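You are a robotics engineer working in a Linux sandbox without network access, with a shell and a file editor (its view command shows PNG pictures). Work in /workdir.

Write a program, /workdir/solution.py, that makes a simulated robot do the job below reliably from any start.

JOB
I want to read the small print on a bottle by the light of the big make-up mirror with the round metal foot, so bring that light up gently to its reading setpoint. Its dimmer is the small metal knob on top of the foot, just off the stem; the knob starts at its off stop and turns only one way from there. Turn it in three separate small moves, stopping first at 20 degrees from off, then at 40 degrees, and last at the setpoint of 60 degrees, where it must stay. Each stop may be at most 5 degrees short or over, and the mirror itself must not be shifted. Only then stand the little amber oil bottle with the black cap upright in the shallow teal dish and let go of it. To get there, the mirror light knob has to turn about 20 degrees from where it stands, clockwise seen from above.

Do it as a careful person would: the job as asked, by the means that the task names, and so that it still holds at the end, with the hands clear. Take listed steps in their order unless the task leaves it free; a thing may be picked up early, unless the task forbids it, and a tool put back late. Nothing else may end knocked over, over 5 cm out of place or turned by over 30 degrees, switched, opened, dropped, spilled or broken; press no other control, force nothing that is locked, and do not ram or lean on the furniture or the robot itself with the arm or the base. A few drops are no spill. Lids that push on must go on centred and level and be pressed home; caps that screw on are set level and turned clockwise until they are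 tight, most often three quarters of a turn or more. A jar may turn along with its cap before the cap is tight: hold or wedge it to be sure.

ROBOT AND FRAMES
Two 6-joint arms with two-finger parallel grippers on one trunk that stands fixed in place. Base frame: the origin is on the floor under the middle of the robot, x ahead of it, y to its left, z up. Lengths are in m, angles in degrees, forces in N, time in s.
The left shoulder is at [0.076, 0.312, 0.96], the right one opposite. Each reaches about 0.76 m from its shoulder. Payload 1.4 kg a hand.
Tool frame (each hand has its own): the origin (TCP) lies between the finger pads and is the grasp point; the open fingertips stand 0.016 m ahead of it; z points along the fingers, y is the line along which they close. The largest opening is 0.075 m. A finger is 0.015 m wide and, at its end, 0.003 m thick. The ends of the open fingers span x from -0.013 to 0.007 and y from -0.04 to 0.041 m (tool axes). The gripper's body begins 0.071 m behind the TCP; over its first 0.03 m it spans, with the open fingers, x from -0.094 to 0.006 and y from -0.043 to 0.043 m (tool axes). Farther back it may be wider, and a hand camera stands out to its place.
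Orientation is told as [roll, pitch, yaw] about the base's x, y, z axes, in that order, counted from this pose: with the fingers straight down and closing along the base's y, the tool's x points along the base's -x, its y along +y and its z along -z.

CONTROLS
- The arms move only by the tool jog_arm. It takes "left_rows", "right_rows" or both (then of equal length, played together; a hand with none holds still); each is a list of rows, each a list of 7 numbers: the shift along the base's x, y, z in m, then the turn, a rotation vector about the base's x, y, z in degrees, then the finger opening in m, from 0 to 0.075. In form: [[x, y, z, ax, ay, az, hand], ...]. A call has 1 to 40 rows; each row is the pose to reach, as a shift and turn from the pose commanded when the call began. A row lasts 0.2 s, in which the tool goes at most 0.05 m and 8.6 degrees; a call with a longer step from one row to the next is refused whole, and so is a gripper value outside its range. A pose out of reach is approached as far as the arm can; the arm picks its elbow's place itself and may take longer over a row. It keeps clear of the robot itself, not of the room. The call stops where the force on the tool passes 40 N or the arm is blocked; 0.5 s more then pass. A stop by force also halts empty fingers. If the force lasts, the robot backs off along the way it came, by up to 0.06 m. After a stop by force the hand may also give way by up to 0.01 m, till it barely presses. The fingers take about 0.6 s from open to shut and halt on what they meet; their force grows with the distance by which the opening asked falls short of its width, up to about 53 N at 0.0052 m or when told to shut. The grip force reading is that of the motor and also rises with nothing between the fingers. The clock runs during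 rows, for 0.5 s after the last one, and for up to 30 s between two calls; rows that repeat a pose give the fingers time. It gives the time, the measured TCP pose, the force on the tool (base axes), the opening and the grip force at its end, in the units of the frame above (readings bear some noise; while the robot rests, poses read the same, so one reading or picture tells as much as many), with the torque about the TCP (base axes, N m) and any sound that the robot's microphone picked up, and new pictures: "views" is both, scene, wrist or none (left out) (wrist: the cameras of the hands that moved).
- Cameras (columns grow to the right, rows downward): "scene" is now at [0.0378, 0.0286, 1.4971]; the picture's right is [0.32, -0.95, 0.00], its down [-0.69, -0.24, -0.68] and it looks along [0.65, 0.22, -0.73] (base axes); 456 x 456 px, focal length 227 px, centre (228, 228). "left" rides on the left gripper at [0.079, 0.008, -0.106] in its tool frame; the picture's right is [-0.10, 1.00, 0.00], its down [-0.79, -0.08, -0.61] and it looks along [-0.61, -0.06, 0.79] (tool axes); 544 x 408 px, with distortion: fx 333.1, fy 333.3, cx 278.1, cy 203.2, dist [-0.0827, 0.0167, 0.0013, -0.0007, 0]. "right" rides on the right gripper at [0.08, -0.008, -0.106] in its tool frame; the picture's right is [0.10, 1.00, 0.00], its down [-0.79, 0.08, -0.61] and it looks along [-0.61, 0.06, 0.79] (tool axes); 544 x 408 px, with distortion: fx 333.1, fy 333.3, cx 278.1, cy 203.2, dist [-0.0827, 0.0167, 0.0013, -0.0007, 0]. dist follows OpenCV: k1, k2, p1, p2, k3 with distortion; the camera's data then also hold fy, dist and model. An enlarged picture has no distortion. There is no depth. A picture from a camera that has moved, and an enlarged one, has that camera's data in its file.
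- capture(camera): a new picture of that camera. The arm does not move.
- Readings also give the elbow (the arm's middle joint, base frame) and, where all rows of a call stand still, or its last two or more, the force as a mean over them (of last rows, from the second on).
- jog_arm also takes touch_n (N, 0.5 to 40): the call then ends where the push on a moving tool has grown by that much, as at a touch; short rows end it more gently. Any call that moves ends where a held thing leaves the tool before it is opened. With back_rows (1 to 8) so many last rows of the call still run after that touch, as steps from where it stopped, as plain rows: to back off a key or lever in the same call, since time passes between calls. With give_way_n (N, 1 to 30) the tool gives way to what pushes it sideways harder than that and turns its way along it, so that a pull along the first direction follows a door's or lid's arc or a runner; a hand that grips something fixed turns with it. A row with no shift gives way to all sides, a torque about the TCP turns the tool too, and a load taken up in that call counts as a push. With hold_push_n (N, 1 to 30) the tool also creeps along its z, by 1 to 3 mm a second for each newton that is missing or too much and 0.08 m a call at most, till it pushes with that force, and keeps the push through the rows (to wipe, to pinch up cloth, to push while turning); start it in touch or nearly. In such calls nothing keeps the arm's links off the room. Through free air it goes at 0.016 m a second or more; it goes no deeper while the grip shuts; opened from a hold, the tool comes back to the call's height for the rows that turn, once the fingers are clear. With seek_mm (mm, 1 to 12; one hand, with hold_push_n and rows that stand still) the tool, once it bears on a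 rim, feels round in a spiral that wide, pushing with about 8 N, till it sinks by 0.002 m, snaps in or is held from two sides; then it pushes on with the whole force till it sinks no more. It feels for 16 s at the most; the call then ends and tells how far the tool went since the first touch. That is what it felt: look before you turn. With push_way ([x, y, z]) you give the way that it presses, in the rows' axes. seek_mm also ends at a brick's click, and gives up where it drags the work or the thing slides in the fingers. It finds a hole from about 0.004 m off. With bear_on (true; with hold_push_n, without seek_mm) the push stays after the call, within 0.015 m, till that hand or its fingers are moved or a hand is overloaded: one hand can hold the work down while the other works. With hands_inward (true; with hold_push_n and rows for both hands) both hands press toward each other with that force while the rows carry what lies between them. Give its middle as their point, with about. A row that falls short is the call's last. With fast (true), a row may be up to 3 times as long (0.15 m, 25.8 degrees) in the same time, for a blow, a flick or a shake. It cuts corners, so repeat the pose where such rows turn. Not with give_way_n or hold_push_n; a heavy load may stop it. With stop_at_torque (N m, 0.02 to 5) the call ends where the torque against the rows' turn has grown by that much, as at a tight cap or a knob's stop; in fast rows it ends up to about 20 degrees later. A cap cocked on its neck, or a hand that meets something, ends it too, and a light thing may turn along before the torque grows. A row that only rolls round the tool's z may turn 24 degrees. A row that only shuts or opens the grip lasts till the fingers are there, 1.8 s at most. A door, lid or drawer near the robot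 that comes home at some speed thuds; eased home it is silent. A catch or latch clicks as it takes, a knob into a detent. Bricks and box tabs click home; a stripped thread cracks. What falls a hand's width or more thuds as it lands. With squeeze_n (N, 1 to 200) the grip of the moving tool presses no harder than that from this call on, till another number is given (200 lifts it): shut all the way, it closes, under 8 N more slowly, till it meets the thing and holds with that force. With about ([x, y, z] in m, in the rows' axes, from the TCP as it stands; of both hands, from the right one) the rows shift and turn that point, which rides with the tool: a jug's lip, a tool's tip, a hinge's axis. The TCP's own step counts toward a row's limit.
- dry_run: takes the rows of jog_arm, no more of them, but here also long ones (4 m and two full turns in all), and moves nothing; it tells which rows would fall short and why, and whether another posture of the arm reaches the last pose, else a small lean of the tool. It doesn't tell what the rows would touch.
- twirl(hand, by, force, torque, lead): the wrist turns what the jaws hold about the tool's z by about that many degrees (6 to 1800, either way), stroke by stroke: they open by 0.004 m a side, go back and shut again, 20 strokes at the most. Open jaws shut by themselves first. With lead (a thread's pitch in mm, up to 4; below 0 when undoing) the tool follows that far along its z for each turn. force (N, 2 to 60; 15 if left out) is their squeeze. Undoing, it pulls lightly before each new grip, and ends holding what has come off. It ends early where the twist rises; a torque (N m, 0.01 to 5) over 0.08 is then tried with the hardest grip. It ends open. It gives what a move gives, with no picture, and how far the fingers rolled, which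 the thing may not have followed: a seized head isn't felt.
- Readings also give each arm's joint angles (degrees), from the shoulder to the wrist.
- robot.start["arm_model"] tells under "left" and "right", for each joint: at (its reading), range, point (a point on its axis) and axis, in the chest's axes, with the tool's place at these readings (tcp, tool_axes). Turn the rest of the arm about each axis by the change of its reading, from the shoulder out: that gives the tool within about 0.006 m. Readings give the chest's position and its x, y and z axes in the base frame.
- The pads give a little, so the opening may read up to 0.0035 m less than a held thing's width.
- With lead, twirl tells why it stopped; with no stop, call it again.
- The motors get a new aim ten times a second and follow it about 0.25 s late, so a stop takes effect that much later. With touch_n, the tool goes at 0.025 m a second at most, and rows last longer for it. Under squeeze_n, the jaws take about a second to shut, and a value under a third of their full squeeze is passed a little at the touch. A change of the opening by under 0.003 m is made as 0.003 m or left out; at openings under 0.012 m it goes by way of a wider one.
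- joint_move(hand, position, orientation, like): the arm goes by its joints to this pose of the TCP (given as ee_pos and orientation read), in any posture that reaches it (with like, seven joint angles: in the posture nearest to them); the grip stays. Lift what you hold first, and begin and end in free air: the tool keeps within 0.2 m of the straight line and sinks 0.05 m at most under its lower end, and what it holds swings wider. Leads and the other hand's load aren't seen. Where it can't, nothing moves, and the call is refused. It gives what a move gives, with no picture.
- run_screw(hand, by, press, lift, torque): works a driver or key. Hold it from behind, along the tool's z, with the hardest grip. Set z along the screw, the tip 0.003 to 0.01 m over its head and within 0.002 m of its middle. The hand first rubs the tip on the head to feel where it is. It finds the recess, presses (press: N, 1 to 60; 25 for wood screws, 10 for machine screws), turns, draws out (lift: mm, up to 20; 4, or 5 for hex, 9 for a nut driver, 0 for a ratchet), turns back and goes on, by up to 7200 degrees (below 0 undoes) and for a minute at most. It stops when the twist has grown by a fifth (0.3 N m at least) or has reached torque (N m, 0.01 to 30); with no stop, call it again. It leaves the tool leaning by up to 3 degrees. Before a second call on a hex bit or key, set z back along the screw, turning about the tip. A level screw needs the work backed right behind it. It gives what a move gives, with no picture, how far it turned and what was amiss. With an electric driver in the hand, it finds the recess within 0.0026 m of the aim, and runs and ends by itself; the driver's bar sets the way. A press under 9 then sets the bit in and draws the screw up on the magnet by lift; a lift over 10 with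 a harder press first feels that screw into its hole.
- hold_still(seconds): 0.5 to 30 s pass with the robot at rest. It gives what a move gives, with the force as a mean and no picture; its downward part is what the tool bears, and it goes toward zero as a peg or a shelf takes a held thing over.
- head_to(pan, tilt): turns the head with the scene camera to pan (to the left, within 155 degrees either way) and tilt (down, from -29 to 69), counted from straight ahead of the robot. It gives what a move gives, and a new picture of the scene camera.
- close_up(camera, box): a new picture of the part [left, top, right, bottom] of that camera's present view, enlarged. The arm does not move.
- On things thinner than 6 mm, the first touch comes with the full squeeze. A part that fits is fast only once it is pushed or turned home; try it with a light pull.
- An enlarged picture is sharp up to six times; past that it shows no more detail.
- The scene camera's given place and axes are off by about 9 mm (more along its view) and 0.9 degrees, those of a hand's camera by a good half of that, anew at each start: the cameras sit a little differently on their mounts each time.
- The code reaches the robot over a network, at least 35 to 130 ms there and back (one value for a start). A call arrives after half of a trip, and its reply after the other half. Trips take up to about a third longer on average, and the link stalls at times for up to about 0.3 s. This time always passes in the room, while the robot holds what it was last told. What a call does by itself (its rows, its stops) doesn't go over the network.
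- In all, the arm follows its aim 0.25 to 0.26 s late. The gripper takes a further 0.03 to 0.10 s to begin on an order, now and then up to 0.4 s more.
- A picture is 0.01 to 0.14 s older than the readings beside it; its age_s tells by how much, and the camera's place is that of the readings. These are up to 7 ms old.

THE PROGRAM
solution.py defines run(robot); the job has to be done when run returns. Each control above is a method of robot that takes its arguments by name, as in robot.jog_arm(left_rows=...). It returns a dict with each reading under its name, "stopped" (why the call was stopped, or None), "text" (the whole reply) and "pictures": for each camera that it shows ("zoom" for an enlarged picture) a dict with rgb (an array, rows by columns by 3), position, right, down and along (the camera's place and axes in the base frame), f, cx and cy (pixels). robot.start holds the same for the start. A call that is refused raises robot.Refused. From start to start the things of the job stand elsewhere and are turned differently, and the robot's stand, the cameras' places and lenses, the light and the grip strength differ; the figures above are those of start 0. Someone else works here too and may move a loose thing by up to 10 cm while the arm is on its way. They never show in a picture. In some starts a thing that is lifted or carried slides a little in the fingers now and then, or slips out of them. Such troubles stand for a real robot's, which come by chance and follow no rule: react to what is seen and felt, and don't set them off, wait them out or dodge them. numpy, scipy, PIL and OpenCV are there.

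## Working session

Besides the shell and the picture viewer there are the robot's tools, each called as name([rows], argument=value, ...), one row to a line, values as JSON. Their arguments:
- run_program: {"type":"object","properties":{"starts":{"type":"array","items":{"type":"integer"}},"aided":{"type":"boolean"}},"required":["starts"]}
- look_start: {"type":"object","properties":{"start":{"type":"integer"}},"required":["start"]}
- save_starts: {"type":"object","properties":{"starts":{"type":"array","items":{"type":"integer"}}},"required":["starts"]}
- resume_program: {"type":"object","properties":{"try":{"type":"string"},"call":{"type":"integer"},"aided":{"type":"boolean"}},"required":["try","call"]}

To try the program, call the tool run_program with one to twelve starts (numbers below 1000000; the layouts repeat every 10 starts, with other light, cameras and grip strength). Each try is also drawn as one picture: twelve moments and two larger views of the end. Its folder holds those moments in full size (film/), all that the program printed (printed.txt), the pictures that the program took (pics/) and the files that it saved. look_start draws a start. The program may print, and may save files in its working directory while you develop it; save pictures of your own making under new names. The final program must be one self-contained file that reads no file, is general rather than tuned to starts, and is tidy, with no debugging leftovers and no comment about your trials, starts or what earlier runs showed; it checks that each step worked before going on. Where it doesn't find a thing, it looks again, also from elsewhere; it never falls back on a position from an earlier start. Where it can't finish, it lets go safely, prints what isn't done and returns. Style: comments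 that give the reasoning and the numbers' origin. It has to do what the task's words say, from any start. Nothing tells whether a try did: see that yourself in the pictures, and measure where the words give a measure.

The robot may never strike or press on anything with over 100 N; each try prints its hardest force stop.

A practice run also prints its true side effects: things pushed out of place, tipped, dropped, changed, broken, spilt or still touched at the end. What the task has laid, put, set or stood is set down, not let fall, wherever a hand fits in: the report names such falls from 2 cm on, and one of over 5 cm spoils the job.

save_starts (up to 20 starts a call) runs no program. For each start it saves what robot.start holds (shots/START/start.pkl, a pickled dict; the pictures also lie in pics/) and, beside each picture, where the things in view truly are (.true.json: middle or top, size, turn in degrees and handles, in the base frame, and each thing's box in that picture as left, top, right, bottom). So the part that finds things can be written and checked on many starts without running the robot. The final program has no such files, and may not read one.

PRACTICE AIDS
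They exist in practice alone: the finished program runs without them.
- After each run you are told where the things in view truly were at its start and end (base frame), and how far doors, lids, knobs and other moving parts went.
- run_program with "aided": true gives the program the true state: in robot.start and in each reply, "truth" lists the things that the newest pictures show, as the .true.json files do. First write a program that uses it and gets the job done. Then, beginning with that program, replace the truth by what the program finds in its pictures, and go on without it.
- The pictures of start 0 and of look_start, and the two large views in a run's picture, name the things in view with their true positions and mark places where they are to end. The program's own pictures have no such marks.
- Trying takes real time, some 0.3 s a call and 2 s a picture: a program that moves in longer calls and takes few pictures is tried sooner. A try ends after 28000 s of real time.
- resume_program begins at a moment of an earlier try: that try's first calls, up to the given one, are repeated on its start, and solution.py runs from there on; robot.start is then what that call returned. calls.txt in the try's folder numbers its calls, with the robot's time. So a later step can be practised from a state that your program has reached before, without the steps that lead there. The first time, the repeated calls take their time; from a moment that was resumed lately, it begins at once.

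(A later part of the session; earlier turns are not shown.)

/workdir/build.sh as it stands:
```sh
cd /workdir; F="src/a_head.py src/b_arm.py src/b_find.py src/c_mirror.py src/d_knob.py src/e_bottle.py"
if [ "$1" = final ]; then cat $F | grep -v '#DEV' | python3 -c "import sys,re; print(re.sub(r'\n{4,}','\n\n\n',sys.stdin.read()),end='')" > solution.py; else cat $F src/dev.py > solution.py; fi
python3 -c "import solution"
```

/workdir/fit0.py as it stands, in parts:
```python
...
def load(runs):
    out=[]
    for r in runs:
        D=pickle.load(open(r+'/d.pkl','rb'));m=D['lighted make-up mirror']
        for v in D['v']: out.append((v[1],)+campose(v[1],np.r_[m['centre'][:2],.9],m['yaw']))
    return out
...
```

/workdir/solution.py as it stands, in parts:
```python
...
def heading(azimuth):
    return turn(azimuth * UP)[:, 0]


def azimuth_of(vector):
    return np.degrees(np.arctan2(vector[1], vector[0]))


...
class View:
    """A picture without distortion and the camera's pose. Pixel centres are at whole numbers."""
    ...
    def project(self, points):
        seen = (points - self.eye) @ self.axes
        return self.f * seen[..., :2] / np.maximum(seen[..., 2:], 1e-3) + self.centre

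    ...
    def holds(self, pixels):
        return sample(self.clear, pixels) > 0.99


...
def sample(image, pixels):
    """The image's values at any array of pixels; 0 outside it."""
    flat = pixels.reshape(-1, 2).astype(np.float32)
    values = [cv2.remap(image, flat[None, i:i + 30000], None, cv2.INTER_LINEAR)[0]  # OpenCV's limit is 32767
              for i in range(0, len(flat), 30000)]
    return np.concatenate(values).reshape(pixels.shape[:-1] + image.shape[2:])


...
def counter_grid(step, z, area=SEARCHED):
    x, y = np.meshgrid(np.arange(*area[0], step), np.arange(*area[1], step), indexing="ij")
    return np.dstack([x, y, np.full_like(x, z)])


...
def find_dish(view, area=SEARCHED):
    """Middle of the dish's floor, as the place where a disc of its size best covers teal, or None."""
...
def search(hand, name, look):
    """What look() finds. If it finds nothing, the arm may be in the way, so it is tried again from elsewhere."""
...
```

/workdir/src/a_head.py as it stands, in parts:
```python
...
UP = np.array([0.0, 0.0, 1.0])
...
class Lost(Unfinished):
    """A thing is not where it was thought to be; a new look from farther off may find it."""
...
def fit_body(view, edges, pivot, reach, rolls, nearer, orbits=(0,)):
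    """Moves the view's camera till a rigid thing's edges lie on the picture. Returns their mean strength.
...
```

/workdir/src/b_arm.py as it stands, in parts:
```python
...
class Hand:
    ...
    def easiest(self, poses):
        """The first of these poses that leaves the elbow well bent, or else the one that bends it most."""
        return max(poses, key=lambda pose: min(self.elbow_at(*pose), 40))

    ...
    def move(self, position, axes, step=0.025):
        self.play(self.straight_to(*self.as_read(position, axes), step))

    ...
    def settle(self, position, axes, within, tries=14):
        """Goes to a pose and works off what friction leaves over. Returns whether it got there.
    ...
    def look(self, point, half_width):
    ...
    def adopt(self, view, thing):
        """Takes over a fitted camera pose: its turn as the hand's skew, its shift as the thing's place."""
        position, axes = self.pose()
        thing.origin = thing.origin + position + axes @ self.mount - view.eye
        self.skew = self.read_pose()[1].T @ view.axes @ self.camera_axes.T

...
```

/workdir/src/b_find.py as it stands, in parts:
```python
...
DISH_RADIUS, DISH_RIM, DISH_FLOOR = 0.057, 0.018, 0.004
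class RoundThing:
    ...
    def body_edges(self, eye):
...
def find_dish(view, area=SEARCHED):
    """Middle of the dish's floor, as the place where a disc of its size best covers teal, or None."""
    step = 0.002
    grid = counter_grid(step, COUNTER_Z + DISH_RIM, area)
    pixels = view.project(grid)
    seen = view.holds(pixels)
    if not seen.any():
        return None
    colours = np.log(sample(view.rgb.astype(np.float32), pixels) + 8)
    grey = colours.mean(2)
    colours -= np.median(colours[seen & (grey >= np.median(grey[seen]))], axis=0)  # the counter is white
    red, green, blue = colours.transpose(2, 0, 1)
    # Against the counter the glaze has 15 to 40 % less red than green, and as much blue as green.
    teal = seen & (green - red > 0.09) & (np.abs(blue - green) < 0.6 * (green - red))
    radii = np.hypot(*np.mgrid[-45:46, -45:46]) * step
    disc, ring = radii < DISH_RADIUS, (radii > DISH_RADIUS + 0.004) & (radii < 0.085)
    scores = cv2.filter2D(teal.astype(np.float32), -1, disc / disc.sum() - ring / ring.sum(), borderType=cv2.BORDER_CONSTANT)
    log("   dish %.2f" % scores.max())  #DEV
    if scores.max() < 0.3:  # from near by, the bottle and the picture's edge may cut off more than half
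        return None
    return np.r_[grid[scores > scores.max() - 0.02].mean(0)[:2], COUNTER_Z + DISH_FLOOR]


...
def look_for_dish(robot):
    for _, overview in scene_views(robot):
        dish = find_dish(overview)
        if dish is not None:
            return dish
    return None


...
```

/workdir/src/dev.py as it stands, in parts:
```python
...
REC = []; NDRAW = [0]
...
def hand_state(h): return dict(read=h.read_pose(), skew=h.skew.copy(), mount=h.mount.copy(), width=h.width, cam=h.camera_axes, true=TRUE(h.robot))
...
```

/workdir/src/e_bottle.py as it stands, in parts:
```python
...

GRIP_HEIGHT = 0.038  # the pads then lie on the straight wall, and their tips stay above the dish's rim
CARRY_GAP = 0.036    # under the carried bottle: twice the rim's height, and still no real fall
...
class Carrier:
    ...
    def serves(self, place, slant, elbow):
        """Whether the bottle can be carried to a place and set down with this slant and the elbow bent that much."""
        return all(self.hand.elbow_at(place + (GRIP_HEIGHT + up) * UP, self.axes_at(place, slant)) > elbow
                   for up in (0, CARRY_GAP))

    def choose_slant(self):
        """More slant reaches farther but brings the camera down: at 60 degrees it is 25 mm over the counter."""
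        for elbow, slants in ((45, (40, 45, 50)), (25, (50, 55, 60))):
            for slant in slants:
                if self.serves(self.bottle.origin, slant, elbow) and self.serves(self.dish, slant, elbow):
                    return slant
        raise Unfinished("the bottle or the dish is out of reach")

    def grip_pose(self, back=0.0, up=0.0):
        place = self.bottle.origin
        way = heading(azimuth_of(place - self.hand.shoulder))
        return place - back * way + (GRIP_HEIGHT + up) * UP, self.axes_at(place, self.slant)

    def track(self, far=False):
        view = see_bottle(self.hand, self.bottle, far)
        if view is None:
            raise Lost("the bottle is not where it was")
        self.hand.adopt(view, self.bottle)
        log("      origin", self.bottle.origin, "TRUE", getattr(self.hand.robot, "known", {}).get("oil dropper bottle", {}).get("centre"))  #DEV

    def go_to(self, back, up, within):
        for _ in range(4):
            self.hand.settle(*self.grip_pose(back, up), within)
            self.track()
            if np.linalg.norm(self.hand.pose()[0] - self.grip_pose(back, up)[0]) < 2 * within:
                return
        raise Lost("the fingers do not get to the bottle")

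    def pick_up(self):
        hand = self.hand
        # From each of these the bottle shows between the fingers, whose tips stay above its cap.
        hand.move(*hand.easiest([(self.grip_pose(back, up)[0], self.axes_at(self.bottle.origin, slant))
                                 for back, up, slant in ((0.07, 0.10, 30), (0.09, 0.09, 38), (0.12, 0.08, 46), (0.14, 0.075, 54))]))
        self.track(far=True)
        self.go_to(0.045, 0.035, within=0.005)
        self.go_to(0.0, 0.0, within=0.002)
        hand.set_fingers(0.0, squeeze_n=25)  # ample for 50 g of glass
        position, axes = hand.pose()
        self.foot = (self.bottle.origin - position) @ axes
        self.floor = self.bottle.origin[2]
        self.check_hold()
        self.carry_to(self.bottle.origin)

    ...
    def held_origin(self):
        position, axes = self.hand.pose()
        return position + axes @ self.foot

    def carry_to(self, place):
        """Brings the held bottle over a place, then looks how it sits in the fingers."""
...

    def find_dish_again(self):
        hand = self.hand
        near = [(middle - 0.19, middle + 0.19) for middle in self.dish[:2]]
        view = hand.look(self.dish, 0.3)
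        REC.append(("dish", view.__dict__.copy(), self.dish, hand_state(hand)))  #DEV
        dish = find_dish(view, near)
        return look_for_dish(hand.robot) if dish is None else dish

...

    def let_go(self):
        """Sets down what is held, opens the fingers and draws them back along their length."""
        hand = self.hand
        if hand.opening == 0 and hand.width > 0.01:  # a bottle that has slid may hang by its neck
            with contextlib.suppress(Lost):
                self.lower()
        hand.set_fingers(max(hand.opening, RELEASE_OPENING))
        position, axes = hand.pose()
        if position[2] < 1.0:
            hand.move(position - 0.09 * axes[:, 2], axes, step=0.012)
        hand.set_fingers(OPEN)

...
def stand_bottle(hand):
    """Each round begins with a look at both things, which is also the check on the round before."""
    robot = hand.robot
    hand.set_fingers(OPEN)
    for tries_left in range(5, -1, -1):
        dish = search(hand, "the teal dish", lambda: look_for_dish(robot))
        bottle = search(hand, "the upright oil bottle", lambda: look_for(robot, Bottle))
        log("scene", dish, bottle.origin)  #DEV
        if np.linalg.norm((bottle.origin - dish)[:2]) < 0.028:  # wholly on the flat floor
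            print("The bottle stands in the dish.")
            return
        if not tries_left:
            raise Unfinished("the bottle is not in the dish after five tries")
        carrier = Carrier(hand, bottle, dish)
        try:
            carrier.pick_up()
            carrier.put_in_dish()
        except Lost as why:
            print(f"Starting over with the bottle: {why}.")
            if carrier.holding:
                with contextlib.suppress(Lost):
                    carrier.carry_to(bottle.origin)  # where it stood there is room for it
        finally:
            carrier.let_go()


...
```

```bash
cd /workdir && cat src/c_mirror.py src/d_knob.py
```

```text
# ------------------------------------------------------------------ the mirror and its knob

# The mirror's own frame: origin under the stem, x toward its back, z up. All sizes were measured
# by fitting these outlines to close pictures.
FOOT_HEIGHT = 0.040
KNOB = np.array([-0.0481, 0.0090, 0.0])
KNOB_RADIUS, KNOB_BOTTOM, KNOB_SHOULDER, KNOB_TOP = 0.00935, 0.046, 0.0612, 0.065
RIDGE_PITCH = 30.0  # twelve ridges; the black pointer is on the one that faces forward at off


class Mirror(RoundThing):
    """Foot, cone, neck and stem of the mirror, which way its back faces, and the knob's angle from off."""

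    circles = [(0.0692, 0.0, 0, 66), (0.070, FOOT_HEIGHT, 0, 69),
               (0.0238, 0.0491, 0, 75), (0.0134, 0.0575, 0, 69), (0.0130, 0.0669, 0, 69)]
    flanks = [(0.070, 0.003, 0.070, 0.039), (0.0238, 0.0491, 0.0154, 0.0575),
              (0.0134, 0.0575, 0.0130, 0.0669), (0.0110, 0.076, 0.0108, 0.14)]
    middle, half_view, least_strength = 0.05, 0.13, 0.43

    def __init__(self, origin):
        super().__init__(origin)
        self.yaw, self.angle = 0.0, 0.0

    def knob(self, height):
        return self.origin + turn(self.yaw * UP) @ KNOB + height * UP

    def knob_edges(self, eye, ridges=None):
        """The knob's outline and ridges. ridges numbers them; by default those that face the eye."""
        bottom, shoulder = self.knob(KNOB_BOTTOM), self.knob(KNOB_SHOULDER)
        toward = azimuth_of(eye - bottom)
        edges = [arc(centre, 0.98 * KNOB_RADIUS, toward, 50, 10) for centre in (bottom, shoulder)]
        for ridge in self.facing_ridges(eye) if ridges is None else ridges:
            out = KNOB_RADIUS * heading(self.pointing() + RIDGE_PITCH * ridge)
            edges.append(line(bottom + out, shoulder + out, 10))
        return joined(edges)

    def pointing(self):
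        return self.yaw + 180 - self.angle

    def facing_ridges(self, eye):
        off = wrapped(self.pointing() + RIDGE_PITCH * np.arange(12) - azimuth_of(eye - self.knob(0)))
        return np.flatnonzero(np.abs(off) < 100)  # a ridge shows while one of its two faces does

    def behind_knob(self, eye, points):
        sight, axis = points - eye, self.knob(0)
        closest = eye + sight * ((sight[:, :2] @ (axis - eye)[:2]) / (sight[:, :2] ** 2).sum(1))[:, None]
        return ((np.linalg.norm((closest - axis)[:, :2], axis=1) < KNOB_RADIUS + 0.0005)
                & (closest[:, 2] < axis[2] + KNOB_TOP) & (points[:, 2] > axis[2] + KNOB_BOTTOM))

    def pointer_darkness(self, view):
        """How much darker the pointer's blade is than the knob's top at both sides, in logarithms."""
        out = heading(self.pointing())
        blade = self.knob(0.0638) + np.linspace(0.0070, 0.0086, 5)[:, None] * out
        across = view.axes[:, 0]
        grey = np.log(sample(view.rgb, view.project(np.stack([blade + s * across for s in (0, -0.002, 0.002)])))
                      .mean((1, 2)) + 10)
        return grey[1:].mean() - grey[0]


def fit_mirror(views, mirror, with_knob, reaches):
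    """Moves the views' camera, and turns the knob, till the outlines fit. Returns the mean edge strength."""
    eye, pivot, angle = views[0].eye, mirror.knob(KNOB_BOTTOM), mirror.angle
    body = mirror.body_edges(eye)
    ridges = mirror.facing_ridges(eye)
    shown = ~mirror.behind_knob(eye, body[0])
    if with_knob:
        shown = np.r_[shown, np.ones(len(mirror.knob_edges(eye, ridges)[0]), bool)]

    def model(x):
        mirror.angle = angle + x[6]
        edges = joined([body, mirror.knob_edges(eye, ridges)]) if with_knob else body
        return (*moved(edges, pivot, x), shown)

    x, strength = fit_edges(views, model, [2, 2, 2, 0.005, 0.005, 0.005, 5], reaches)
    mirror.angle = angle + x[6]
    for view in views:
        view.follow(pivot, x)
    return strength


def fit_from_afar(view, mirror):
    """First fit in the hand's camera, whose turn may be off by ten degrees, with the mirror's yaw unknown."""
    fit_body(view, mirror.body_edges(view.eye), mirror.origin + FOOT_HEIGHT * UP, reach=12,
             rolls=np.arange(-12, 13, 2), nearer=(-0.03, -0.015, 0, 0.015, 0.03))
    trials = []
    facing = azimuth_of(mirror.origin - view.eye)
    for mirror.yaw in facing + np.arange(-70, 70, 0.5):
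        outline = view.edge_strength(*view.normals(*mirror.knob_edges(view.eye)), 1.2).mean()
        trials.append((outline + 0.15 * mirror.pointer_darkness(view), mirror.yaw))
    mirror.yaw = max(trials)[1]
    angle = mirror.angle
    strength = fit_mirror([view], mirror, True, (2, 1.5, 1))
    mirror.angle = angle  # from afar the ridges are too fine to read it
    return strength


def fit_wide(view, mirror):
    """Refit of the whole foot from near by, where the last fit is at most a centimetre off."""
    points, tangents = mirror.body_edges(view.eye)
    shown = ~mirror.behind_knob(view.eye, points)
    edges = joined([(points[shown], tangents[shown]), mirror.knob_edges(view.eye)])
    return fit_body(view, edges, mirror.knob(KNOB_BOTTOM), reach=5,
                    rolls=(-2, 0, 2), nearer=(-0.008, -0.004, 0, 0.004, 0.008), orbits=(-3, 0, 3))


def ridge_profile(view, middle, across, offsets, lean):
    """How sharp a step (0 to 1) the knob's side shows along upright lines at these offsets from its middle."""
    heights = np.linspace(-0.0055, 0.0055, 36)
    points = middle + (offsets[:, None] + lean * heights)[..., None] * across + heights[:, None] * UP
    colours = np.log(sample(view.rgb.astype(np.float32), view.project(points)) + 20)
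    bands = colours.reshape(len(offsets), 3, 12, 3).mean(2)  # reflections change with height, so three bands
    # Highlights are soft and ridges are sharp: what a wider filter sees too is taken off.
    fine, soft = (gaussian_filter1d(bands, width, axis=0, order=1) for width in (2, 5))
    step = np.linalg.norm(fine - soft, axis=-1).mean(1) * ((fine - soft) * fine).sum((1, 2)).clip(0).astype(bool)
    return step / (step + 0.006)


def fit_knob(wide, near, mirror, least):
    """Reads the knob's angle from its ridges, within one pitch above least. Returns the mean edge strength.

    A knob that is turned a little looks much like one that stands a little to the side. Only the
    exact spacing of the ridges tells them apart, so all angles, places and sizes are tried.
    """
    near.eye, near.axes = wide.eye, wide.axes
    middle = mirror.knob((KNOB_BOTTOM + KNOB_SHOULDER) / 2)
    toward, distance = azimuth_of(middle - near.eye), np.linalg.norm((middle - near.eye)[:2])
    across, offsets = heading(toward + 90), np.arange(-0.014, 0.014, 0.00005)
    angles, sides = least + np.arange(0, RIDGE_PITCH, 0.3), np.arange(-0.0025, 0.0025, 0.00005)
    off = np.radians(wrapped(mirror.yaw - angles[:, None] + RIDGE_PITCH * np.arange(12) - toward))
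    facing = np.abs(off) < np.radians(100)
    ridges = -KNOB_RADIUS * np.sin(off) * distance / (distance - KNOB_RADIUS * np.cos(off))
    trials = []
    for lean in np.radians([-1.4, -0.7, 0, 0.7, 1.4]):
        profile = ridge_profile(near, middle, across, offsets, lean)
        for size in np.arange(0.96, 1.041, 0.008):
            sharp = np.interp(size * ridges + sides[:, None, None], offsets, profile)
            scores = (sharp * facing).sum(2) / facing.sum(1)
            side, angle = np.unravel_index(scores.argmax(), scores.shape)
            trials.append((scores.max(), sides[side], angles[angle], size, lean))
    TRIALS[:] = sorted(trials)[::-1]  #DEV
    _, side, angle, *_ = max(trials)
    # Going round the stem brings the knob to where it was seen and leaves the round body in place.
    orbit = np.degrees(side / (np.cross(UP, middle - mirror.origin) @ across))
    for view in (wide, near):
        view.follow(mirror.origin, np.r_[orbit * UP, 0, 0, 0])
    mirror.angle = angle + orbit
    return fit_mirror([wide, near], mirror, True, (2, 1.5, 1, 1))


TRIALS = []  #DEV


def survey_mirror(hand, mirror):
    """First look with the hand's camera. Returns whether the foot and its knob were seen well."""
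    view = hand.look(mirror.centre, mirror.half_view)
    REC.append(("survey", view.__dict__.copy(), mirror.__dict__.copy(), hand_state(hand)))  #DEV
    strength = fit_from_afar(view, mirror)
    log("survey", round(strength, 2), round(mirror.yaw, 1))  #DEV
    DRAW([view], mirror)  #DEV
    if strength > mirror.least_strength:
        hand.adopt(view, mirror)
    return strength > mirror.least_strength


def track_mirror(hand, mirror, least):
    """Refits the mirror from near by. Returns the knob's angle, above least, or None if it was not seen well."""
    trial = copy.copy(mirror)
    wide = hand.look(mirror.centre, 0.095)
    REC.append(("wide", wide.__dict__.copy(), mirror.__dict__.copy(), hand_state(hand), least))  #DEV
    fit_wide(wide, trial)
    camera = hand.place(hand.whole)
    near = hand.look(camera.eye + camera.axes @ wide.axes.T @ (mirror.knob(0.057) - wide.eye), 0.024)
    REC.append(("near", near.__dict__.copy()))  #DEV
    strength = fit_knob(wide, near, trial, least)
    DRAW([wide, near], trial)  #DEV
    before = mirror.knob(0)  #DEV
    if strength > mirror.least_strength:
        hand.adopt(wide, mirror)
    log("   track s %.2f angle %.1f TRUE %s" % (strength, trial.angle, TRUE(hand.robot)[0]), "dk", ((mirror.knob(0) - before) * 1000).round(1), "skew", turn_between(np.eye(3), hand.skew).round(1), *tip_rel(hand, mirror))  #DEV
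    return trial.angle if strength > mirror.least_strength else None


# ------------------------------------------------------------------ turning the knob

STOPS = (20.0, 40.0, 60.0)
KNOB_OPENING = 0.054    # 17 mm of air at each side of the knob
HOVER = (0.015, 0.012)  # back and up from the grip: there a miss of a centimetre touches nothing


def offset(pose, reference):
    """Shift and turn from reference to pose, as six numbers."""
    return np.r_[pose[0] - reference[0], turn_between(reference[1], pose[1])]


def displaced(pose, by):
    return pose[0] + by[:3], turn(by[3:]) @ pose[1]


class Dimmer:
    """Works the knob. The mirror's head overhangs it, so the fingers come in slanted and the whole
    hand swings about the knob's axis, evenly to both sides of the line from the shoulder."""

    def __init__(self, hand):
        self.hand = hand
        self.mirror = self.azimuth = self.slant = None
        self.expected, self.readings = 0.0, []  # the knob's angle as commanded, and as seen since its last move
        self.least = -RIDGE_PITCH / 2           # the ridges are read within one pitch above this
        self.slack = 0.3                        # degrees that the knob stays behind the fingers; learnt as it goes
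        self.stops_made = 0

    @property
    def angle(self):
        return float(np.median(self.readings)) if self.readings else self.expected

    def grip_pose(self, slant, aside, back=0.0, up=0.0):
        """Fingertips 2 mm past the knob's axis and 11 mm over the foot."""
        axes = tool_axes(slant, self.azimuth + aside)
        return self.mirror.knob(0.0508 + up) + (0.002 - back) * heading(self.azimuth + aside) - axes @ TIP, axes

    def choose_slant(self):
        """Under 54 degrees the wrist nears the mirror's head, over 63 the camera nears the counter.

        Between them, the least slant that leaves the elbow bent: a straight arm does not give.
        """
        for slant in range(54, 64):
            if all(self.hand.elbow_at(*self.grip_pose(slant, aside)) > 45 for aside in (-10, 10)):
                return slant
        if all(self.hand.elbow_at(*self.grip_pose(63, aside)) > 20 for aside in (-10, 10)):
            return 63
        raise Unfinished("the knob is out of reach")

    def approach(self):
        """Finds the mirror and brings the hand before its knob, looking anew at each stage."""
        hand = self.hand
        hand.set_fingers(OPEN)
        self.mirror = mirror = search(hand, "the mirror's foot", lambda: look_for(hand.robot, Mirror))
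        mirror.angle = self.angle
        toward = azimuth_of(mirror.origin - hand.shoulder)
        for out, aside, slant in ((0.42, 0, 15), (0.40, -10, 10), (0.39, 5, 20)):  # the white cloth or counter lies behind the tips
            hand.move(np.r_[(hand.shoulder + out * heading(toward + aside))[:2], 1.02], tool_axes(slant, toward + aside))
            if hand.find_mount():
                break
        else:
            raise Lost("the fingertips cannot be made out")
        before = mirror.origin - 0.22 * heading(toward) + 0.115 * UP  # the whole foot shows between the fingers
        hand.move(*hand.easiest([(before, tool_axes(slant, toward)) for slant in (30, 35, 40)]))
        if not survey_mirror(hand, mirror):
            raise Lost("the hand's camera does not find the mirror's foot")
        self.azimuth = azimuth_of(mirror.knob(0) - hand.shoulder)
        self.slant = self.choose_slant()
        log("slant", self.slant, "az %.1f" % self.azimuth, mirror.knob(0.055))  #DEV
        hand.move(*self.grip_pose(self.slant, 10, 0.07, 0.02))
        self.track()
        hand.set_fingers(KNOB_OPENING)

    def track(self):
        """Looks at the knob; if that shows too little, again from a little farther off."""
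        for _ in range(3):
            self.mirror.angle = self.angle
            reading = track_mirror(self.hand, self.mirror, self.least)
            if reading is not None:
                self.readings.append(reading)
                return
            self.hand.nudge(-0.008 * self.hand.pose()[1][:, 2], step=0.004)
        raise Lost("the mirror's foot is not where it was")

    def go_to(self, aside, back, up, within):
        """Steers to a pose at the knob till the picture confirms it."""
        for _ in range(5):
            self.hand.settle(*self.grip_pose(self.slant, aside, back, up), within)
            self.track()
            miss = self.hand.pose()[0] - self.grip_pose(self.slant, aside, back, up)[0]
            if (np.abs(miss @ turn(self.azimuth * UP)) < np.add(within, 0.001)).all():
                return
        raise Lost("the fingers do not get to the knob")

    def swing(self, pivot, angle, lag, drift):
        """One smooth clockwise swing of the hand about a vertical axis, at under 7 degrees a second.

        lag is how far the moving arm trails its aim, and builds up in the first quarter. drift is
        how far the hand truly falls short of its reading by the end.
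        """
        hand = self.hand
        position, axes = hand.pose()
        lead = offset(hand.aim, hand.read_pose())
        poses = []
        for t in [*np.linspace(0, 1, 17)[1:], 1.0, 1.0]:
            about = turn(-t * angle * UP)
            ideal = hand.as_read(pivot + about @ (position - pivot), about @ axes)
            poses.append(displaced(ideal, t * drift + lead + min(1, 4 * t) * (lag - lead)))
        hand.play(poses)

    def rehearse(self, angle):
        """Swings in free air just off the knob. Returns the lag and drift that were seen.

        Left alone they come to a centimetre, with which the gripped knob would drag the mirror.
        """
        hand, mirror = self.hand, self.mirror
        lead = offset(hand.aim, hand.read_pose())
        self.swing(mirror.knob(0) - HOVER[0] * heading(self.azimuth), angle, lead, np.zeros(6))
        lag = offset(hand.aim, hand.read_pose())
        position, axes = hand.pose()
        origin, skew = mirror.origin, hand.skew
        self.track()
        return lag, np.r_[mirror.origin - origin, turn_between(axes @ skew.T @ hand.skew, axes)]

    def turn_by(self, wanted):
        """One move of the knob: rehearse, grip, swing, let go, and read the new angle from three places."""
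        hand, mirror = self.hand, self.mirror
        angle, before = wanted + np.copysign(self.slack, wanted), self.angle
        self.go_to(angle / 2, *HOVER, within=0.004)
        at_start = hand.skew, mirror.origin  # the readings' errors depend on the posture, and come back with it
        lag, drift = self.rehearse(angle)
        at_end = hand.skew, mirror.origin
        log("lag", (lag * SIX).round(1), "drift", (drift * SIX).round(1))  #DEV

        hand.skew, mirror.origin = at_start
        self.go_to(angle / 2, *HOVER, within=0.004)
        self.go_to(angle / 2, 0.0, 0.0, within=(0.0025, 0.0012, 0.0015))
        p0 = hand.read_pose()  #DEV
        hand.set_fingers(0.0, squeeze_n=200)  # a lighter grip slips on the ridges
        log("closed", hand.width, (offset(hand.read_pose(), p0) * SIX).round(1), hand.reply["left_wrist_force"])  #DEV
        if abs(hand.width - 0.0175) > 0.003:  # the knob's width less the pads' give
            raise Lost("the fingers are not on the knob")
        # The knob goes between none and all of the way, or a little beyond.
        self.expected, self.readings, self.least = before + wanted, [], before + 0.6 * angle - RIDGE_PITCH / 2
        self.swing(mirror.knob(0), angle, lag, drift)
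        p0 = hand.read_pose(); log("turned", round(angle, 1), hand.width, "lag now", (offset(hand.aim, p0) * SIX).round(1), hand.reply["left_wrist_force"])  #DEV
        hand.set_fingers(KNOB_OPENING)
        log("jump", (offset(hand.read_pose(), p0) * SIX).round(1), hand.reply["left_wrist_force"])  #DEV

        hand.skew, mirror.origin = at_end
        self.track()
        self.go_to(-angle / 2, *HOVER, within=0.004)
        hand.skew, mirror.origin = at_start
        self.go_to(angle / 2, *HOVER, within=0.004)
        log("RESULT %.1f" % self.angle, np.round(self.readings, 1), TRUE(hand.robot))  #DEV
        self.slack = np.clip((self.slack + abs(angle) - abs(self.angle - before)) / 2, 0, 2)

    def make_stops(self):
        """Turns to each stop that is still to be made. Within 3.5 degrees it is left alone: the rest is for misreading."""
        for stop in STOPS[self.stops_made:]:
            for _ in range(3):
                if abs(stop - self.angle) > 3.5:
                    self.turn_by(np.clip(stop - self.angle, -23.5, 23.5))
            if abs(stop - self.angle) > 3.5:
                raise Unfinished(f"the knob stays at {self.angle:.0f} degrees instead of {stop:.0f}")
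            self.stops_made += 1
            print(f"The knob has stopped at {self.angle:.1f} degrees.")

    def draw_back(self):
        """Opens the fingers and takes the hand out from under the mirror's head."""
        self.hand.set_fingers(max(self.hand.opening, KNOB_OPENING))
        position, axes = self.hand.pose()
        way = heading(azimuth_of(np.cross(axes[:, 1], UP)))
        if self.mirror is not None and (self.mirror.origin - position) @ way < 0.15:
            self.hand.move(position - 0.13 * way + 0.04 * UP, axes, step=0.015)


def set_dimmer(hand):
    dimmer = Dimmer(hand)
    for tries_left in range(3, -1, -1):
        try:
            dimmer.approach()
            dimmer.make_stops()
            return
        except Lost as why:
            if not tries_left:
                raise
            print(f"Looking for the knob again: {why}.")
        finally:
            dimmer.draw_back()
```

```bash
cd /workdir && grep -c "left the tool" runs/*/log.txt | grep -v ":0"; python3 - <<'E'
import json,glob
for s in range(20):
    f=glob.glob(f'shots/{s}/pics/*scene*.true.json') or glob.glob(f'shots/{s}/*scene*.true.json')
    t=json.load(open(f[0]))
    t=t if isinstance(t,list) else t.get('things',t)
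    d={x['name']:x for x in t}
    if s==0: print(list(d)); print([ (k,v) for k,v in d.items() if 'dish' in k or 'cloth' in k or 'oil' in k])
    print(s,[(k[:8],v.get('centre')) for k,v in d.items() if 'dish' in k or 'oil' in k or 'cloth' in k])
E
```

```text
runs/013_start1002/log.txt:4
runs/013_start1007/log.txt:2
['oil dropper bottle', 'ring dish', 'white face cloth', 'main cupboard inner door', 'lid', 'basin plug', 'main cupboard outer door', 'corner cupboard inner door']
[('oil dropper bottle', {'name': 'oil dropper bottle', 'centre': [0.381, 0.109, 0.94], 'size': [0.032, 0.032, 0.08], 'yaw': -83.0, 'tilt': 0, 'foot_top_z': [0.9, 0.98], 'box': [237, 267, 249, 282]}), ('ring dish', {'name': 'ring dish', 'centre': [0.481, 0.136, 0.909], 'size': [0.116, 0.113, 0.018], 'yaw': -64.0, 'tilt': 0, 'foot_top_z': [0.9, 0.918], 'box': [225, 234, 261, 262]}), ('white face cloth', {'name': 'white face cloth', 'centre': [0.471, 0.362, 0.907], 'corners': [[0.637, 0.327, 0.908], [0.601, 0.467, 0.915], [0.308, 0.392, 0.916], [0.339, 0.254, 0.905]], 'top_z': 0.927, 'own_corners': [[0.339, 0.254, 0.905], [0.343, 0.258, 0.91], [0.637, 0.327, 0.908], [0.633, 0.33, 0.903]], 'lies_open': 0.5, 'box': [145, 203, 207, 276]})]
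0 [('oil drop', [0.381, 0.109, 0.94]), ('ring dis', [0.481, 0.136, 0.909]), ('white fa', [0.471, 0.362, 0.907])]
1 [('oil drop', [0.413, 0.151, 0.94]), ('ring dis', [0.572, 0.117, 0.909]), ('white fa', [0.503, 0.403, 0.907])]
2 [('oil drop', [0.596, 0.085, 0.94]), ('ring dis', [0.689, 0.241, 0.909]), ('white fa', [0.538, 0.347, 0.907])]
3 [('oil drop', [0.375, 0.135, 0.94]), ('ring dis', [0.521, 0.14, 0.909]), ('white fa', [0.489, 0.378, 0.907])]
4 [('oil drop', [0.375, 0.093, 0.94]), ('ring dis', [0.527, 0.062, 0.909]), ('white fa', [0.479, 0.34, 0.907])]
5 [('oil drop', [0.385, 0.105, 0.94]), ('ring dis', [0.523, 0.08, 0.909]), ('white fa', [0.476, 0.358, 0.907])]
6 [('oil drop', [0.408, 0.151, 0.94]), ('ring dis', [0.508, 0.224, 0.909]), ('white fa', [0.501, 0.403, 0.907])]
7 [('oil drop', [0.377, 0.072, 0.94]), ('ring dis', [0.488, 0.139, 0.909]), ('white fa', [0.491, 0.315, 0.907])]
8 [('oil drop', [0.399, 0.058, 0.94]), ('ring dis', [0.521, 0.013, 0.909]), ('white fa', [0.545, 0.283, 0.907])]
9 [('oil drop', [0.39, 0.053, 0.94]), ('ring dis', [0.568, 0.061, 0.909]), ('white fa', [0.51, 0.293, 0.907])]
10 [('oil drop', [0.381, 0.109, 0.94]), ('ring dis', [0.481, 0.136, 0.909]), ('white fa', [0.471, 0.362, 0.907])]
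11 [('oil drop', [0.413, 0.151, 0.94]), ('ring dis', [0.572, 0.117, 0.909]), ('white fa', [0.503, 0.403, 0.907])]
12 [('oil drop', [0.596, 0.085, 0.94]), ('ring dis', [0.689, 0.241, 0.909]), ('white fa', [0.538, 0.347, 0.907])]
13 [('oil drop', [0.375, 0.135, 0.94]), ('ring dis', [0.521, 0.14, 0.909]), ('white fa', [0.489, 0.378, 0.907])]
14 [('oil drop', [0.375, 0.093, 0.94]), ('ring dis', [0.527, 0.062, 0.909]), ('white fa', [0.479, 0.34, 0.907])]
15 [('oil drop', [0.385, 0.105, 0.94]), ('ring dis', [0.523, 0.08, 0.909]), ('white fa', [0.476, 0.358, 0.907])]
16 [('oil drop', [0.408, 0.151, 0.94]), ('ring dis', [0.508, 0.224, 0.909]), ('white fa', [0.501, 0.403, 0.907])]
17 [('oil drop', [0.377, 0.072, 0.94]), ('ring dis', [0.488, 0.139, 0.909]), ('white fa', [0.491, 0.315, 0.907])]
18 [('oil drop', [0.399, 0.058, 0.94]), ('ring dis', [0.521, 0.013, 0.909]), ('white fa', [0.545, 0.283, 0.907])]
19 [('oil drop', [0.39, 0.053, 0.94]), ('ring dis', [0.568, 0.061, 0.909]), ('white fa', [0.51, 0.293, 0.907])]
```

```bash
cd /workdir && cat > w/dish.py <<'E'
import sys,glob,pickle,json,re,os
sys.path.insert(0,'/workdir')
import numpy as np, cv2
os.chdir('/workdir/w')
import solution as S
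S.log=lambda *a:None
def truth(s):
    t=json.load(open(glob.glob(f'/workdir/shots/{s%10}/**/*scene*.true.json',recursive=True)[0]))
    t=t if isinstance(t,list) else t.get('things',t)
    d={x['name']:np.array(x['centre']) for x in t if 'centre' in x}
    return d['oil dropper bottle'],d['ring dish']
def mk(d):
    v=S.View.__new__(S.View); v.__dict__.update(d); v._fields={}; return v
def find2(view, area, wn=1.0, z=S.DISH_RIM, ret=False):
    step=0.002
    grid=S.counter_grid(step,S.COUNTER_Z+z,area)
    pixels=view.project(grid); seen=view.holds(pixels)
    colours=np.log(S.sample(view.rgb.astype(np.float32),pixels)+8)
    grey=colours.mean(2)
    colours-=np.median(colours[seen&(grey>=np.median(grey[seen]))],axis=0)
    red,green,blue=colours.transpose(2,0,1)
    teal=seen&(green-red>0.09)&(np.abs(blue-green)<0.6*(green-red))
    radii=np.hypot(*np.mgrid[-45:46,-45:46])*step
    disc,ring=radii<S.DISH_RADIUS,(radii>S.DISH_RADIUS+0.004)&(radii<0.085)
    F=lambda m,k:cv2.filter2D(m.astype(np.float32),-1,k,borderType=cv2.BORDER_CONSTANT)
    scores=F(teal,disc/disc.sum()-ring/ring.sum())-wn*F(seen&~teal,disc/disc.sum())
    p=grid[scores>scores.max()-0.02].mean(0)[:2]
    if ret: return p,scores.max(),teal,seen,grid
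    return p,scores.max()
ims=[]
if __name__=='__main__':
  for run in sorted(glob.glob('/workdir/runs/01[0-9]_*')):
    s=int(run.split('start')[1])
    if not os.path.exists(run+'/rec.pkl'): continue
    R=pickle.load(open(run+'/rec.pkl','rb')); tb,td=truth(s)
    log=open(run+'/log.txt').read()
    m=re.findall(r'origin \[([^\]]*)\]',log.split('foot')[0]) 
    o=np.array(m[-1].split(),float); off=o[:2]-tb[:2]
    sc=re.search(r'scene \[([^\]]*)\] \[([^\]]*)\]',log); sd,sb=[np.array(g.split(),float)[:2] for g in sc.groups()]
    r=[r for r in R if r[0]=='dish'][0]; v=mk(r[1]); near=[(m-0.19,m+0.19) for m in r[2][:2]]
    tgt=td[:2]+off; way=S.heading(S.azimuth_of(np.r_[tgt,0]-[0.06,0.3,0]))[:2]; W=np.array([way,[-way[1],way[0]]])
    out=[W@(sd-tgt),W@(sd+o[:2]-sb-tgt),W@(S.find_dish(v,near)[:2]-tgt)]
    p,sc,teal,seen,grid=find2(v,near,ret=True); out.append(W@(p-tgt))
    out.append(W@(find2(v,near,z=S.DISH_RIM+o[2]-0.9)[0]-tgt))
    print(s,*[np.round(x*1000).astype(int) for x in out],round(float(sc),2),'floor %.0f eye %.0f'%((o[2]-.9)*1000,(v.eye[2]-.9)*1000))
    if s in (1002,1000,1009,1005): ims.append(np.hstack([cv2.resize(v.rgb[::-1,::-1,::-1],(400,300)),cv2.resize((np.dstack([teal*255,seen*100+teal*155,seen*100])).astype(np.uint8),(300,300))]))
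  cv2.imwrite('dish.png',np.vstack([np.hstack(ims[:2]),np.hstack(ims[2:4])]))
E
python3 w/dish.py
```

```text
Traceback (most recent call last):
  File "/workdir/w/dish.py", line 38, in <module>
    o=np.array(m[-1].split(),float); off=o[:2]-tb[:2]
               ~^^^^
IndexError: list index out of range
```

```bash
cd /workdir && sed -i "s/log.split('foot')\[0\]/log.split('      foot')[0]/; s/^    o=np.array(m\[-1\]/    if not m: continue\n    o=np.array(m[-1]/" w/dish.py && python3 w/dish.py
```

```text
18 [-13  17] [-3  1] [2 1] [1 2] [-6  3] 0.46 floor 6 eye 122
32 [3 9] [1 3] [7 3] [4 3] [-5  4] 0.28 floor 4 eye 83
41 [4 3] [1 0] [0 4] [-2  4] [-5  4] 0.67 floor 2 eye 115
104 [-20   5] [-6 -4] [-7  2] [-6  3] [-9  2] 0.39 floor 1 eye 106
115 [-25 -11] [-4 -2] [-14   0] [-20   2] [-12   1] 0.3 floor -3 eye 99
126 [-11   5] [-5 -3] [-14   2] [-143   -4] [-144   -4] 0.0 floor -3 eye 100
137 [-7  8] [-3 -2] [-2  3] [-7  4] [-13   4] 0.26 floor 3 eye 105
149 [ 11 -13] [3 1] [3 1] [-4  3] [-7  4] 0.09 floor 1 eye 100
150 [-11  -5] [-2  1] [-13   2] [-17   3] [-10   2] 0.42 floor -3 eye 101
52 [-17 -14] [-10  -3] [11  2] [10  2] [-3  1] 0.06 floor 5 eye 86
1000 [ -3 -15] [1 0] [-2 -1] [-5  0] [-9  0] 0.6 floor 2 eye 109
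1001 [-9  3] [-2 -1] [-4  5] [-11   6] [-11   6] 0.43 floor 0 eye 105
1002 [-13 -14] [-6 -4] [21  3] [-137  -13] [-141  -14] 0.0 floor 8 eye 99
1003 [6 0] [ 0 -1] [-8  0] [-19   1] [-13   1] 0.49 floor -2 eye 97
1004 [ -9 -13] [-4 -3] [-4  3] [-5  2] [-9  3] 0.23 floor 2 eye 107
1005 [ 22 -21] [ 5 -3] [ 0 -1] [-9  0] [-5  0] 0.41 floor -2 eye 100
1006 [-2  8] [-3 -1] [-3  3] [-7  4] [-13   4] 0.38 floor 2 eye 108
1007 [-3  1] [-1 -2] [-2  5] [-6  6] [-15   6] 0.51 floor 4 eye 108
1008 [-20   9] [-3 -2] [0 2] [-2  2] [-8  2] 0.28 floor 4 eye 108
1009 [1 4] [0 3] [-2  2] [-5  2] [-7  2] 0.45 floor 1 eye 112
```

View /workdir/w/dish.png

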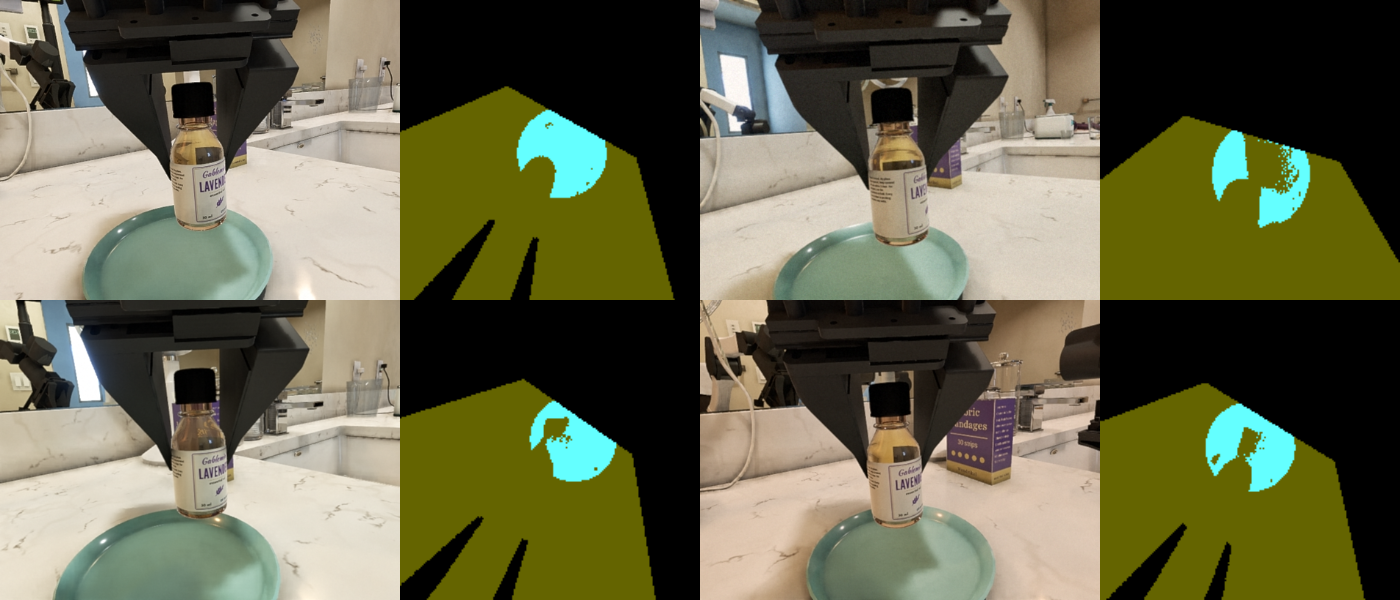

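```bash
cd /workdir && cat > w/dish2.py <<'E'
from dish import *
import copy
class Dish(S.RoundThing):
    circles=[(0.0575,0.0175,0,85),(0.0575,0.0175,180,85)]
    middle=0.018
def tealmask(view,area,lo=0.6):
    grid=S.counter_grid(0.002,0.918,area); pixels=view.project(grid); seen=view.holds(pixels)
    colours=np.log(S.sample(view.rgb.astype(np.float32),pixels)+8); grey=colours.mean(2)
    colours-=np.median(colours[seen&(grey>=np.median(grey[seen]))],axis=0)
    return grid,seen,colours
ims=[]
for run in sorted(glob.glob('/workdir/runs/01[0-9]_*')):
    s=int(run.split('start')[1])
    if not os.path.exists(run+'/rec.pkl'): continue
    R=pickle.load(open(run+'/rec.pkl','rb')); tb,td=truth(s)
    log=open(run+'/log.txt').read()
    m=re.findall(r'origin \[([^\]]*)\]',log.split('      foot')[0])
    if not m: continue
    o=np.array(m[-1].split(),float); off=o[:2]-tb[:2]
    r=[r for r in R if r[0]=='dish'][0]; v=mk(r[1]); near=[(m-0.19,m+0.19) for m in r[2][:2]]
    tgt=td[:2]+off; way=S.heading(S.azimuth_of(np.r_[tgt,0]-[0.06,0.3,0]))[:2]; W=np.array([way,[-way[1],way[0]]])
    p=S.find_dish(v,near)
    grid,seen,c=tealmask(v,near); ins=seen&(np.linalg.norm(grid[...,:2]-p[:2],axis=-1)<0.045); gr=(c[...,1]-c[...,0])[ins]; bg=(c[...,2]-c[...,1])[ins]; k=gr>0.09
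    d=Dish(np.r_[p[:2],o[2]]); f=copy.copy(v)
    st=S.fit_body(f,d.body_edges(v.eye),d.centre,reach=8,rolls=(0,),nearer=np.linspace(-0.025,0.025,11))
    q=v.eye+v.axes@((d.origin-f.eye)@f.axes)
    print(s,np.round(W@(p[:2]-tgt)*1000).astype(int),np.round(W@(q[:2]-tgt)*1000).astype(int),'z %.0f'%((q[2]-o[2])*1000),'s %.2f'%st,'gr',np.percentile(gr[k],[5,50,95]).round(2),'bg/gr',np.percentile((bg/gr)[k],[2,50,98]).round(2))
    if s in (1002,1000,126,115,150,149):
        im=v.rgb[:,:,::-1].copy()
        for u in f.project(d.body_edges(v.eye)[0]): cv2.circle(im,tuple(np.round(u).astype(int)),2,(0,0,255),-1)
        ims.append(im[::-1,::-1][200:])
cv2.imwrite('dish.png',np.vstack([np.hstack(ims[:2]),np.hstack(ims[2:4]),np.hstack(ims[4:6])]))
E
cd w && python3 dish2.py
```

```text
18 [2 1] [-2  3] z -2 s 0.57 gr [0.17 0.2  0.23] bg/gr [-0.64 -0.3   0.03]
32 [7 3] [2 4] z -2 s 0.60 gr [0.15 0.18 0.26] bg/gr [-0.76 -0.39 -0.03]
41 [0 4] [0 5] z -2 s 0.59 gr [0.19 0.23 0.27] bg/gr [-0.62 -0.36 -0.04]
104 [-7  2] [1 3] z -4 s 0.66 gr [0.19 0.22 0.26] bg/gr [-0.6  -0.37 -0.01]
115 [-14   0] [0 1] z -4 s 0.54 gr [0.2  0.23 0.3 ] bg/gr [-0.51 -0.32 -0.03]
126 [-14   2] [-1  1] z -5 s 0.59 gr [0.19 0.21 0.25] bg/gr [-0.76 -0.54 -0.05]
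137 [-2  3] [-2  4] z -3 s 0.57 gr [0.18 0.2  0.24] bg/gr [-0.72 -0.5  -0.  ]
149 [3 1] [3 3] z -3 s 0.60 gr [0.18 0.21 0.29] bg/gr [-0.88 -0.58 -0.1 ]
150 [-13   2] [-1  2] z -4 s 0.59 gr [0.18 0.21 0.28] bg/gr [-0.62 -0.36 -0.01]
52 [11  2] [1 2] z -1 s 0.51 gr [0.15 0.18 0.23] bg/gr [-0.84 -0.58  0.  ]
1000 [-2 -1] [-2  0] z -2 s 0.61 gr [0.18 0.21 0.28] bg/gr [-0.59 -0.4  -0.04]
1001 [-4  5] [0 5] z -3 s 0.58 gr [0.19 0.23 0.26] bg/gr [-0.53 -0.34 -0.03]
1002 [21  3] [5 2] z -1 s 0.49 gr [0.15 0.18 0.25] bg/gr [-0.91 -0.64 -0.01]
1003 [-8  0] [-1  0] z -3 s 0.63 gr [0.2  0.22 0.28] bg/gr [-0.61 -0.42 -0.01]
1004 [-4  3] [-1  3] z -3 s 0.65 gr [0.18 0.2  0.26] bg/gr [-0.84 -0.54 -0.17]
1005 [ 0 -1] [ 4 -1] z -2 s 0.72 gr [0.19 0.22 0.3 ] bg/gr [-0.75 -0.44 -0.09]
1006 [-3  3] [-1  4] z -4 s 0.61 gr [0.19 0.22 0.26] bg/gr [-0.68 -0.48 -0.03]
1007 [-2  5] [-2  6] z -4 s 0.56 gr [0.2  0.22 0.25] bg/gr [-0.62 -0.46 -0.02]
1008 [0 2] [-2  3] z -2 s 0.67 gr [0.19 0.21 0.24] bg/gr [-0.69 -0.47 -0.01]
1009 [-2  2] [0 2] z -2 s 0.54 gr [0.18 0.21 0.25] bg/gr [-0.76 -0.42 -0.02]
```

```bash
cd /workdir && cp -r src src_v13 && python3 - <<'E'
import re
p='src/b_find.py'; s=open(p).read()
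s=s.replace('''    # Against the counter the glaze has 15 to 40 % less red than green, and as much blue as green.
    teal = seen & (green - red > 0.09) & (np.abs(blue - green) < 0.6 * (green - red))
''','''    # Against the counter the glaze has 15 to 30 % less red than green, and its blue lies between the two.
    teal = seen & (green - red > 0.09) & (np.abs(blue - 0.6 * green - 0.4 * red) < 0.7 * (green - red))
''')
open(p,'w').write(s)
p='src/e_bottle.py'; s=open(p).read()
s=s.replace('''GRIP_HEIGHT = 0.038''','''class DishRim(RoundThing):
    """The near and the far half of the dish's rim."""

    circles = [(DISH_RADIUS, DISH_RIM, 0, 85), (DISH_RADIUS, DISH_RIM, 180, 85)]
    middle, least_strength = DISH_RIM, 0.35


GRIP_HEIGHT = 0.038''')
s=s.replace('''        self.slant = self.choose_slant()

    def axes_at''','''        self.slant = None

    def axes_at''')
s=s.replace('''    def grip_pose(self, back=0.0, up=0.0):
        place = self.bottle.origin
        way = heading(azimuth_of(place - self.hand.shoulder))
        return place - back * way + (GRIP_HEIGHT + up) * UP, self.axes_at(place, self.slant)
''','''    def outward(self, place):
        return heading(azimuth_of(place - self.hand.shoulder))

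    def grip_pose(self, slant, back, up):
        place = self.bottle.origin
        return place - back * self.outward(place) + (GRIP_HEIGHT + up) * UP, self.axes_at(place, slant)
''')
s=s.replace('''        self.hand.adopt(view, self.bottle)
''','''        before = self.bottle.origin
        self.hand.adopt(view, self.bottle)
        self.dish = self.dish + self.bottle.origin - before  # the scene camera errs alike at both
''')
s=s.replace("self.hand.settle(*self.grip_pose(back, up), within)","self.hand.settle(*self.grip_pose(self.slant, back, up), within)")
s=s.replace("self.grip_pose(back, up)[0]) < 2 * within","self.grip_pose(self.slant, back, up)[0]) < 2 * within")
s=s.replace('''        hand.move(*hand.easiest([(self.grip_pose(back, up)[0], self.axes_at(self.bottle.origin, slant))
                                 for back, up, slant in ((0.07, 0.10, 30), (0.09, 0.09, 38), (0.12, 0.08, 46), (0.14, 0.075, 54))]))
        self.track(far=True)
''','''        lookouts = ((30, 0.07, 0.10), (38, 0.09, 0.09), (46, 0.12, 0.08), (54, 0.14, 0.075))
        hand.move(*hand.easiest([self.grip_pose(*lookout) for lookout in lookouts]))
        self.track(far=True)
        self.slant = self.choose_slant()
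''')
a=s.index("    def find_dish_again(self):"); b=s.index("    def let_go(self):")
s=s[:a]+'''    def see_dish(self):
        """The dish's place in the hand's camera, or None. Its colour finds it within 2 cm, its rim within 5 mm."""
        view = self.hand.look(self.dish, 0.3)
        REC.append(("dish", view.__dict__.copy(), self.dish, hand_state(self.hand)))  #DEV
        dish = find_dish(view, [(middle - 0.19, middle + 0.19) for middle in self.dish[:2]])
        if dish is None:
            return None
        rim, fitted = DishRim(np.r_[dish[:2], self.floor]), copy.copy(view)
        strength = fit_body(fitted, rim.body_edges(view.eye), rim.centre, reach=8,
                            rolls=(0,), nearer=np.linspace(-0.025, 0.025, 11))
        log("   rim %.2f" % strength, dish)  #DEV
        if strength > rim.least_strength:
            dish = view.eye + view.axes @ fitted.axes.T @ (rim.origin - fitted.eye)
        return np.r_[dish[:2], self.floor]

    def spot_in_dish(self):
        """The dish's middle or, at the end of the arm's reach, a spot up to 15 mm short of it."""
        for short in (0.0, 0.008, 0.015):
            spot = self.dish - short * self.outward(self.dish)
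            if self.serves(spot, self.slant, 22):
                return spot
        raise Lost("the dish is too far for this grip")

    def put_in_dish(self):
        for _ in range(5):
            self.carry_to(self.spot_in_dish())
            dish = self.see_dish()
            if dish is None:
                self.carry_to(self.bottle.origin)  # from here the hand does not hide it from the scene camera
                dish = look_for_dish(self.hand.robot)
                if dish is None:
                    raise Lost("the dish is not where it was")
                self.dish = dish
                continue
            self.dish = dish
            log("      dish", dish, self.held_origin())  #DEV
            if np.linalg.norm((self.spot_in_dish() - self.held_origin())[:2]) < 0.008:  # the flat floor leaves 30 mm
                return
        raise Lost("the bottle does not get over the dish")

'''+s[b:]
s=s.replace("for tries_left in range(5, -1, -1):","for tries_left in range(8, -1, -1):").replace("after five tries","after eight tries")
open(p,'w').write(s)
E
sh build.sh; grep -n "DISH_FLOOR\|DISH_RADIUS" src/*.py; ls runs/013_start1000/pics | head -8; ls runs/013_start1000/pics | wc -l
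```

```text
src/b_find.py:6:DISH_RADIUS, DISH_RIM, DISH_FLOOR = 0.057, 0.018, 0.004
src/b_find.py:81:    disc, ring = radii < DISH_RADIUS, (radii > DISH_RADIUS + 0.004) & (radii < 0.085)
src/b_find.py:86:    return np.r_[grid[scores > scores.max() - 0.02].mean(0)[:2], COUNTER_Z + DISH_FLOOR]
src/e_bottle.py:17:    circles = [(DISH_RADIUS, DISH_RIM, 0, 85), (DISH_RADIUS, DISH_RIM, 180, 85)]
000_left.json
000_left.png
000_right.json
000_right.png
000_scene.json
000_scene.png
003_scene.json
003_scene.png
148
```

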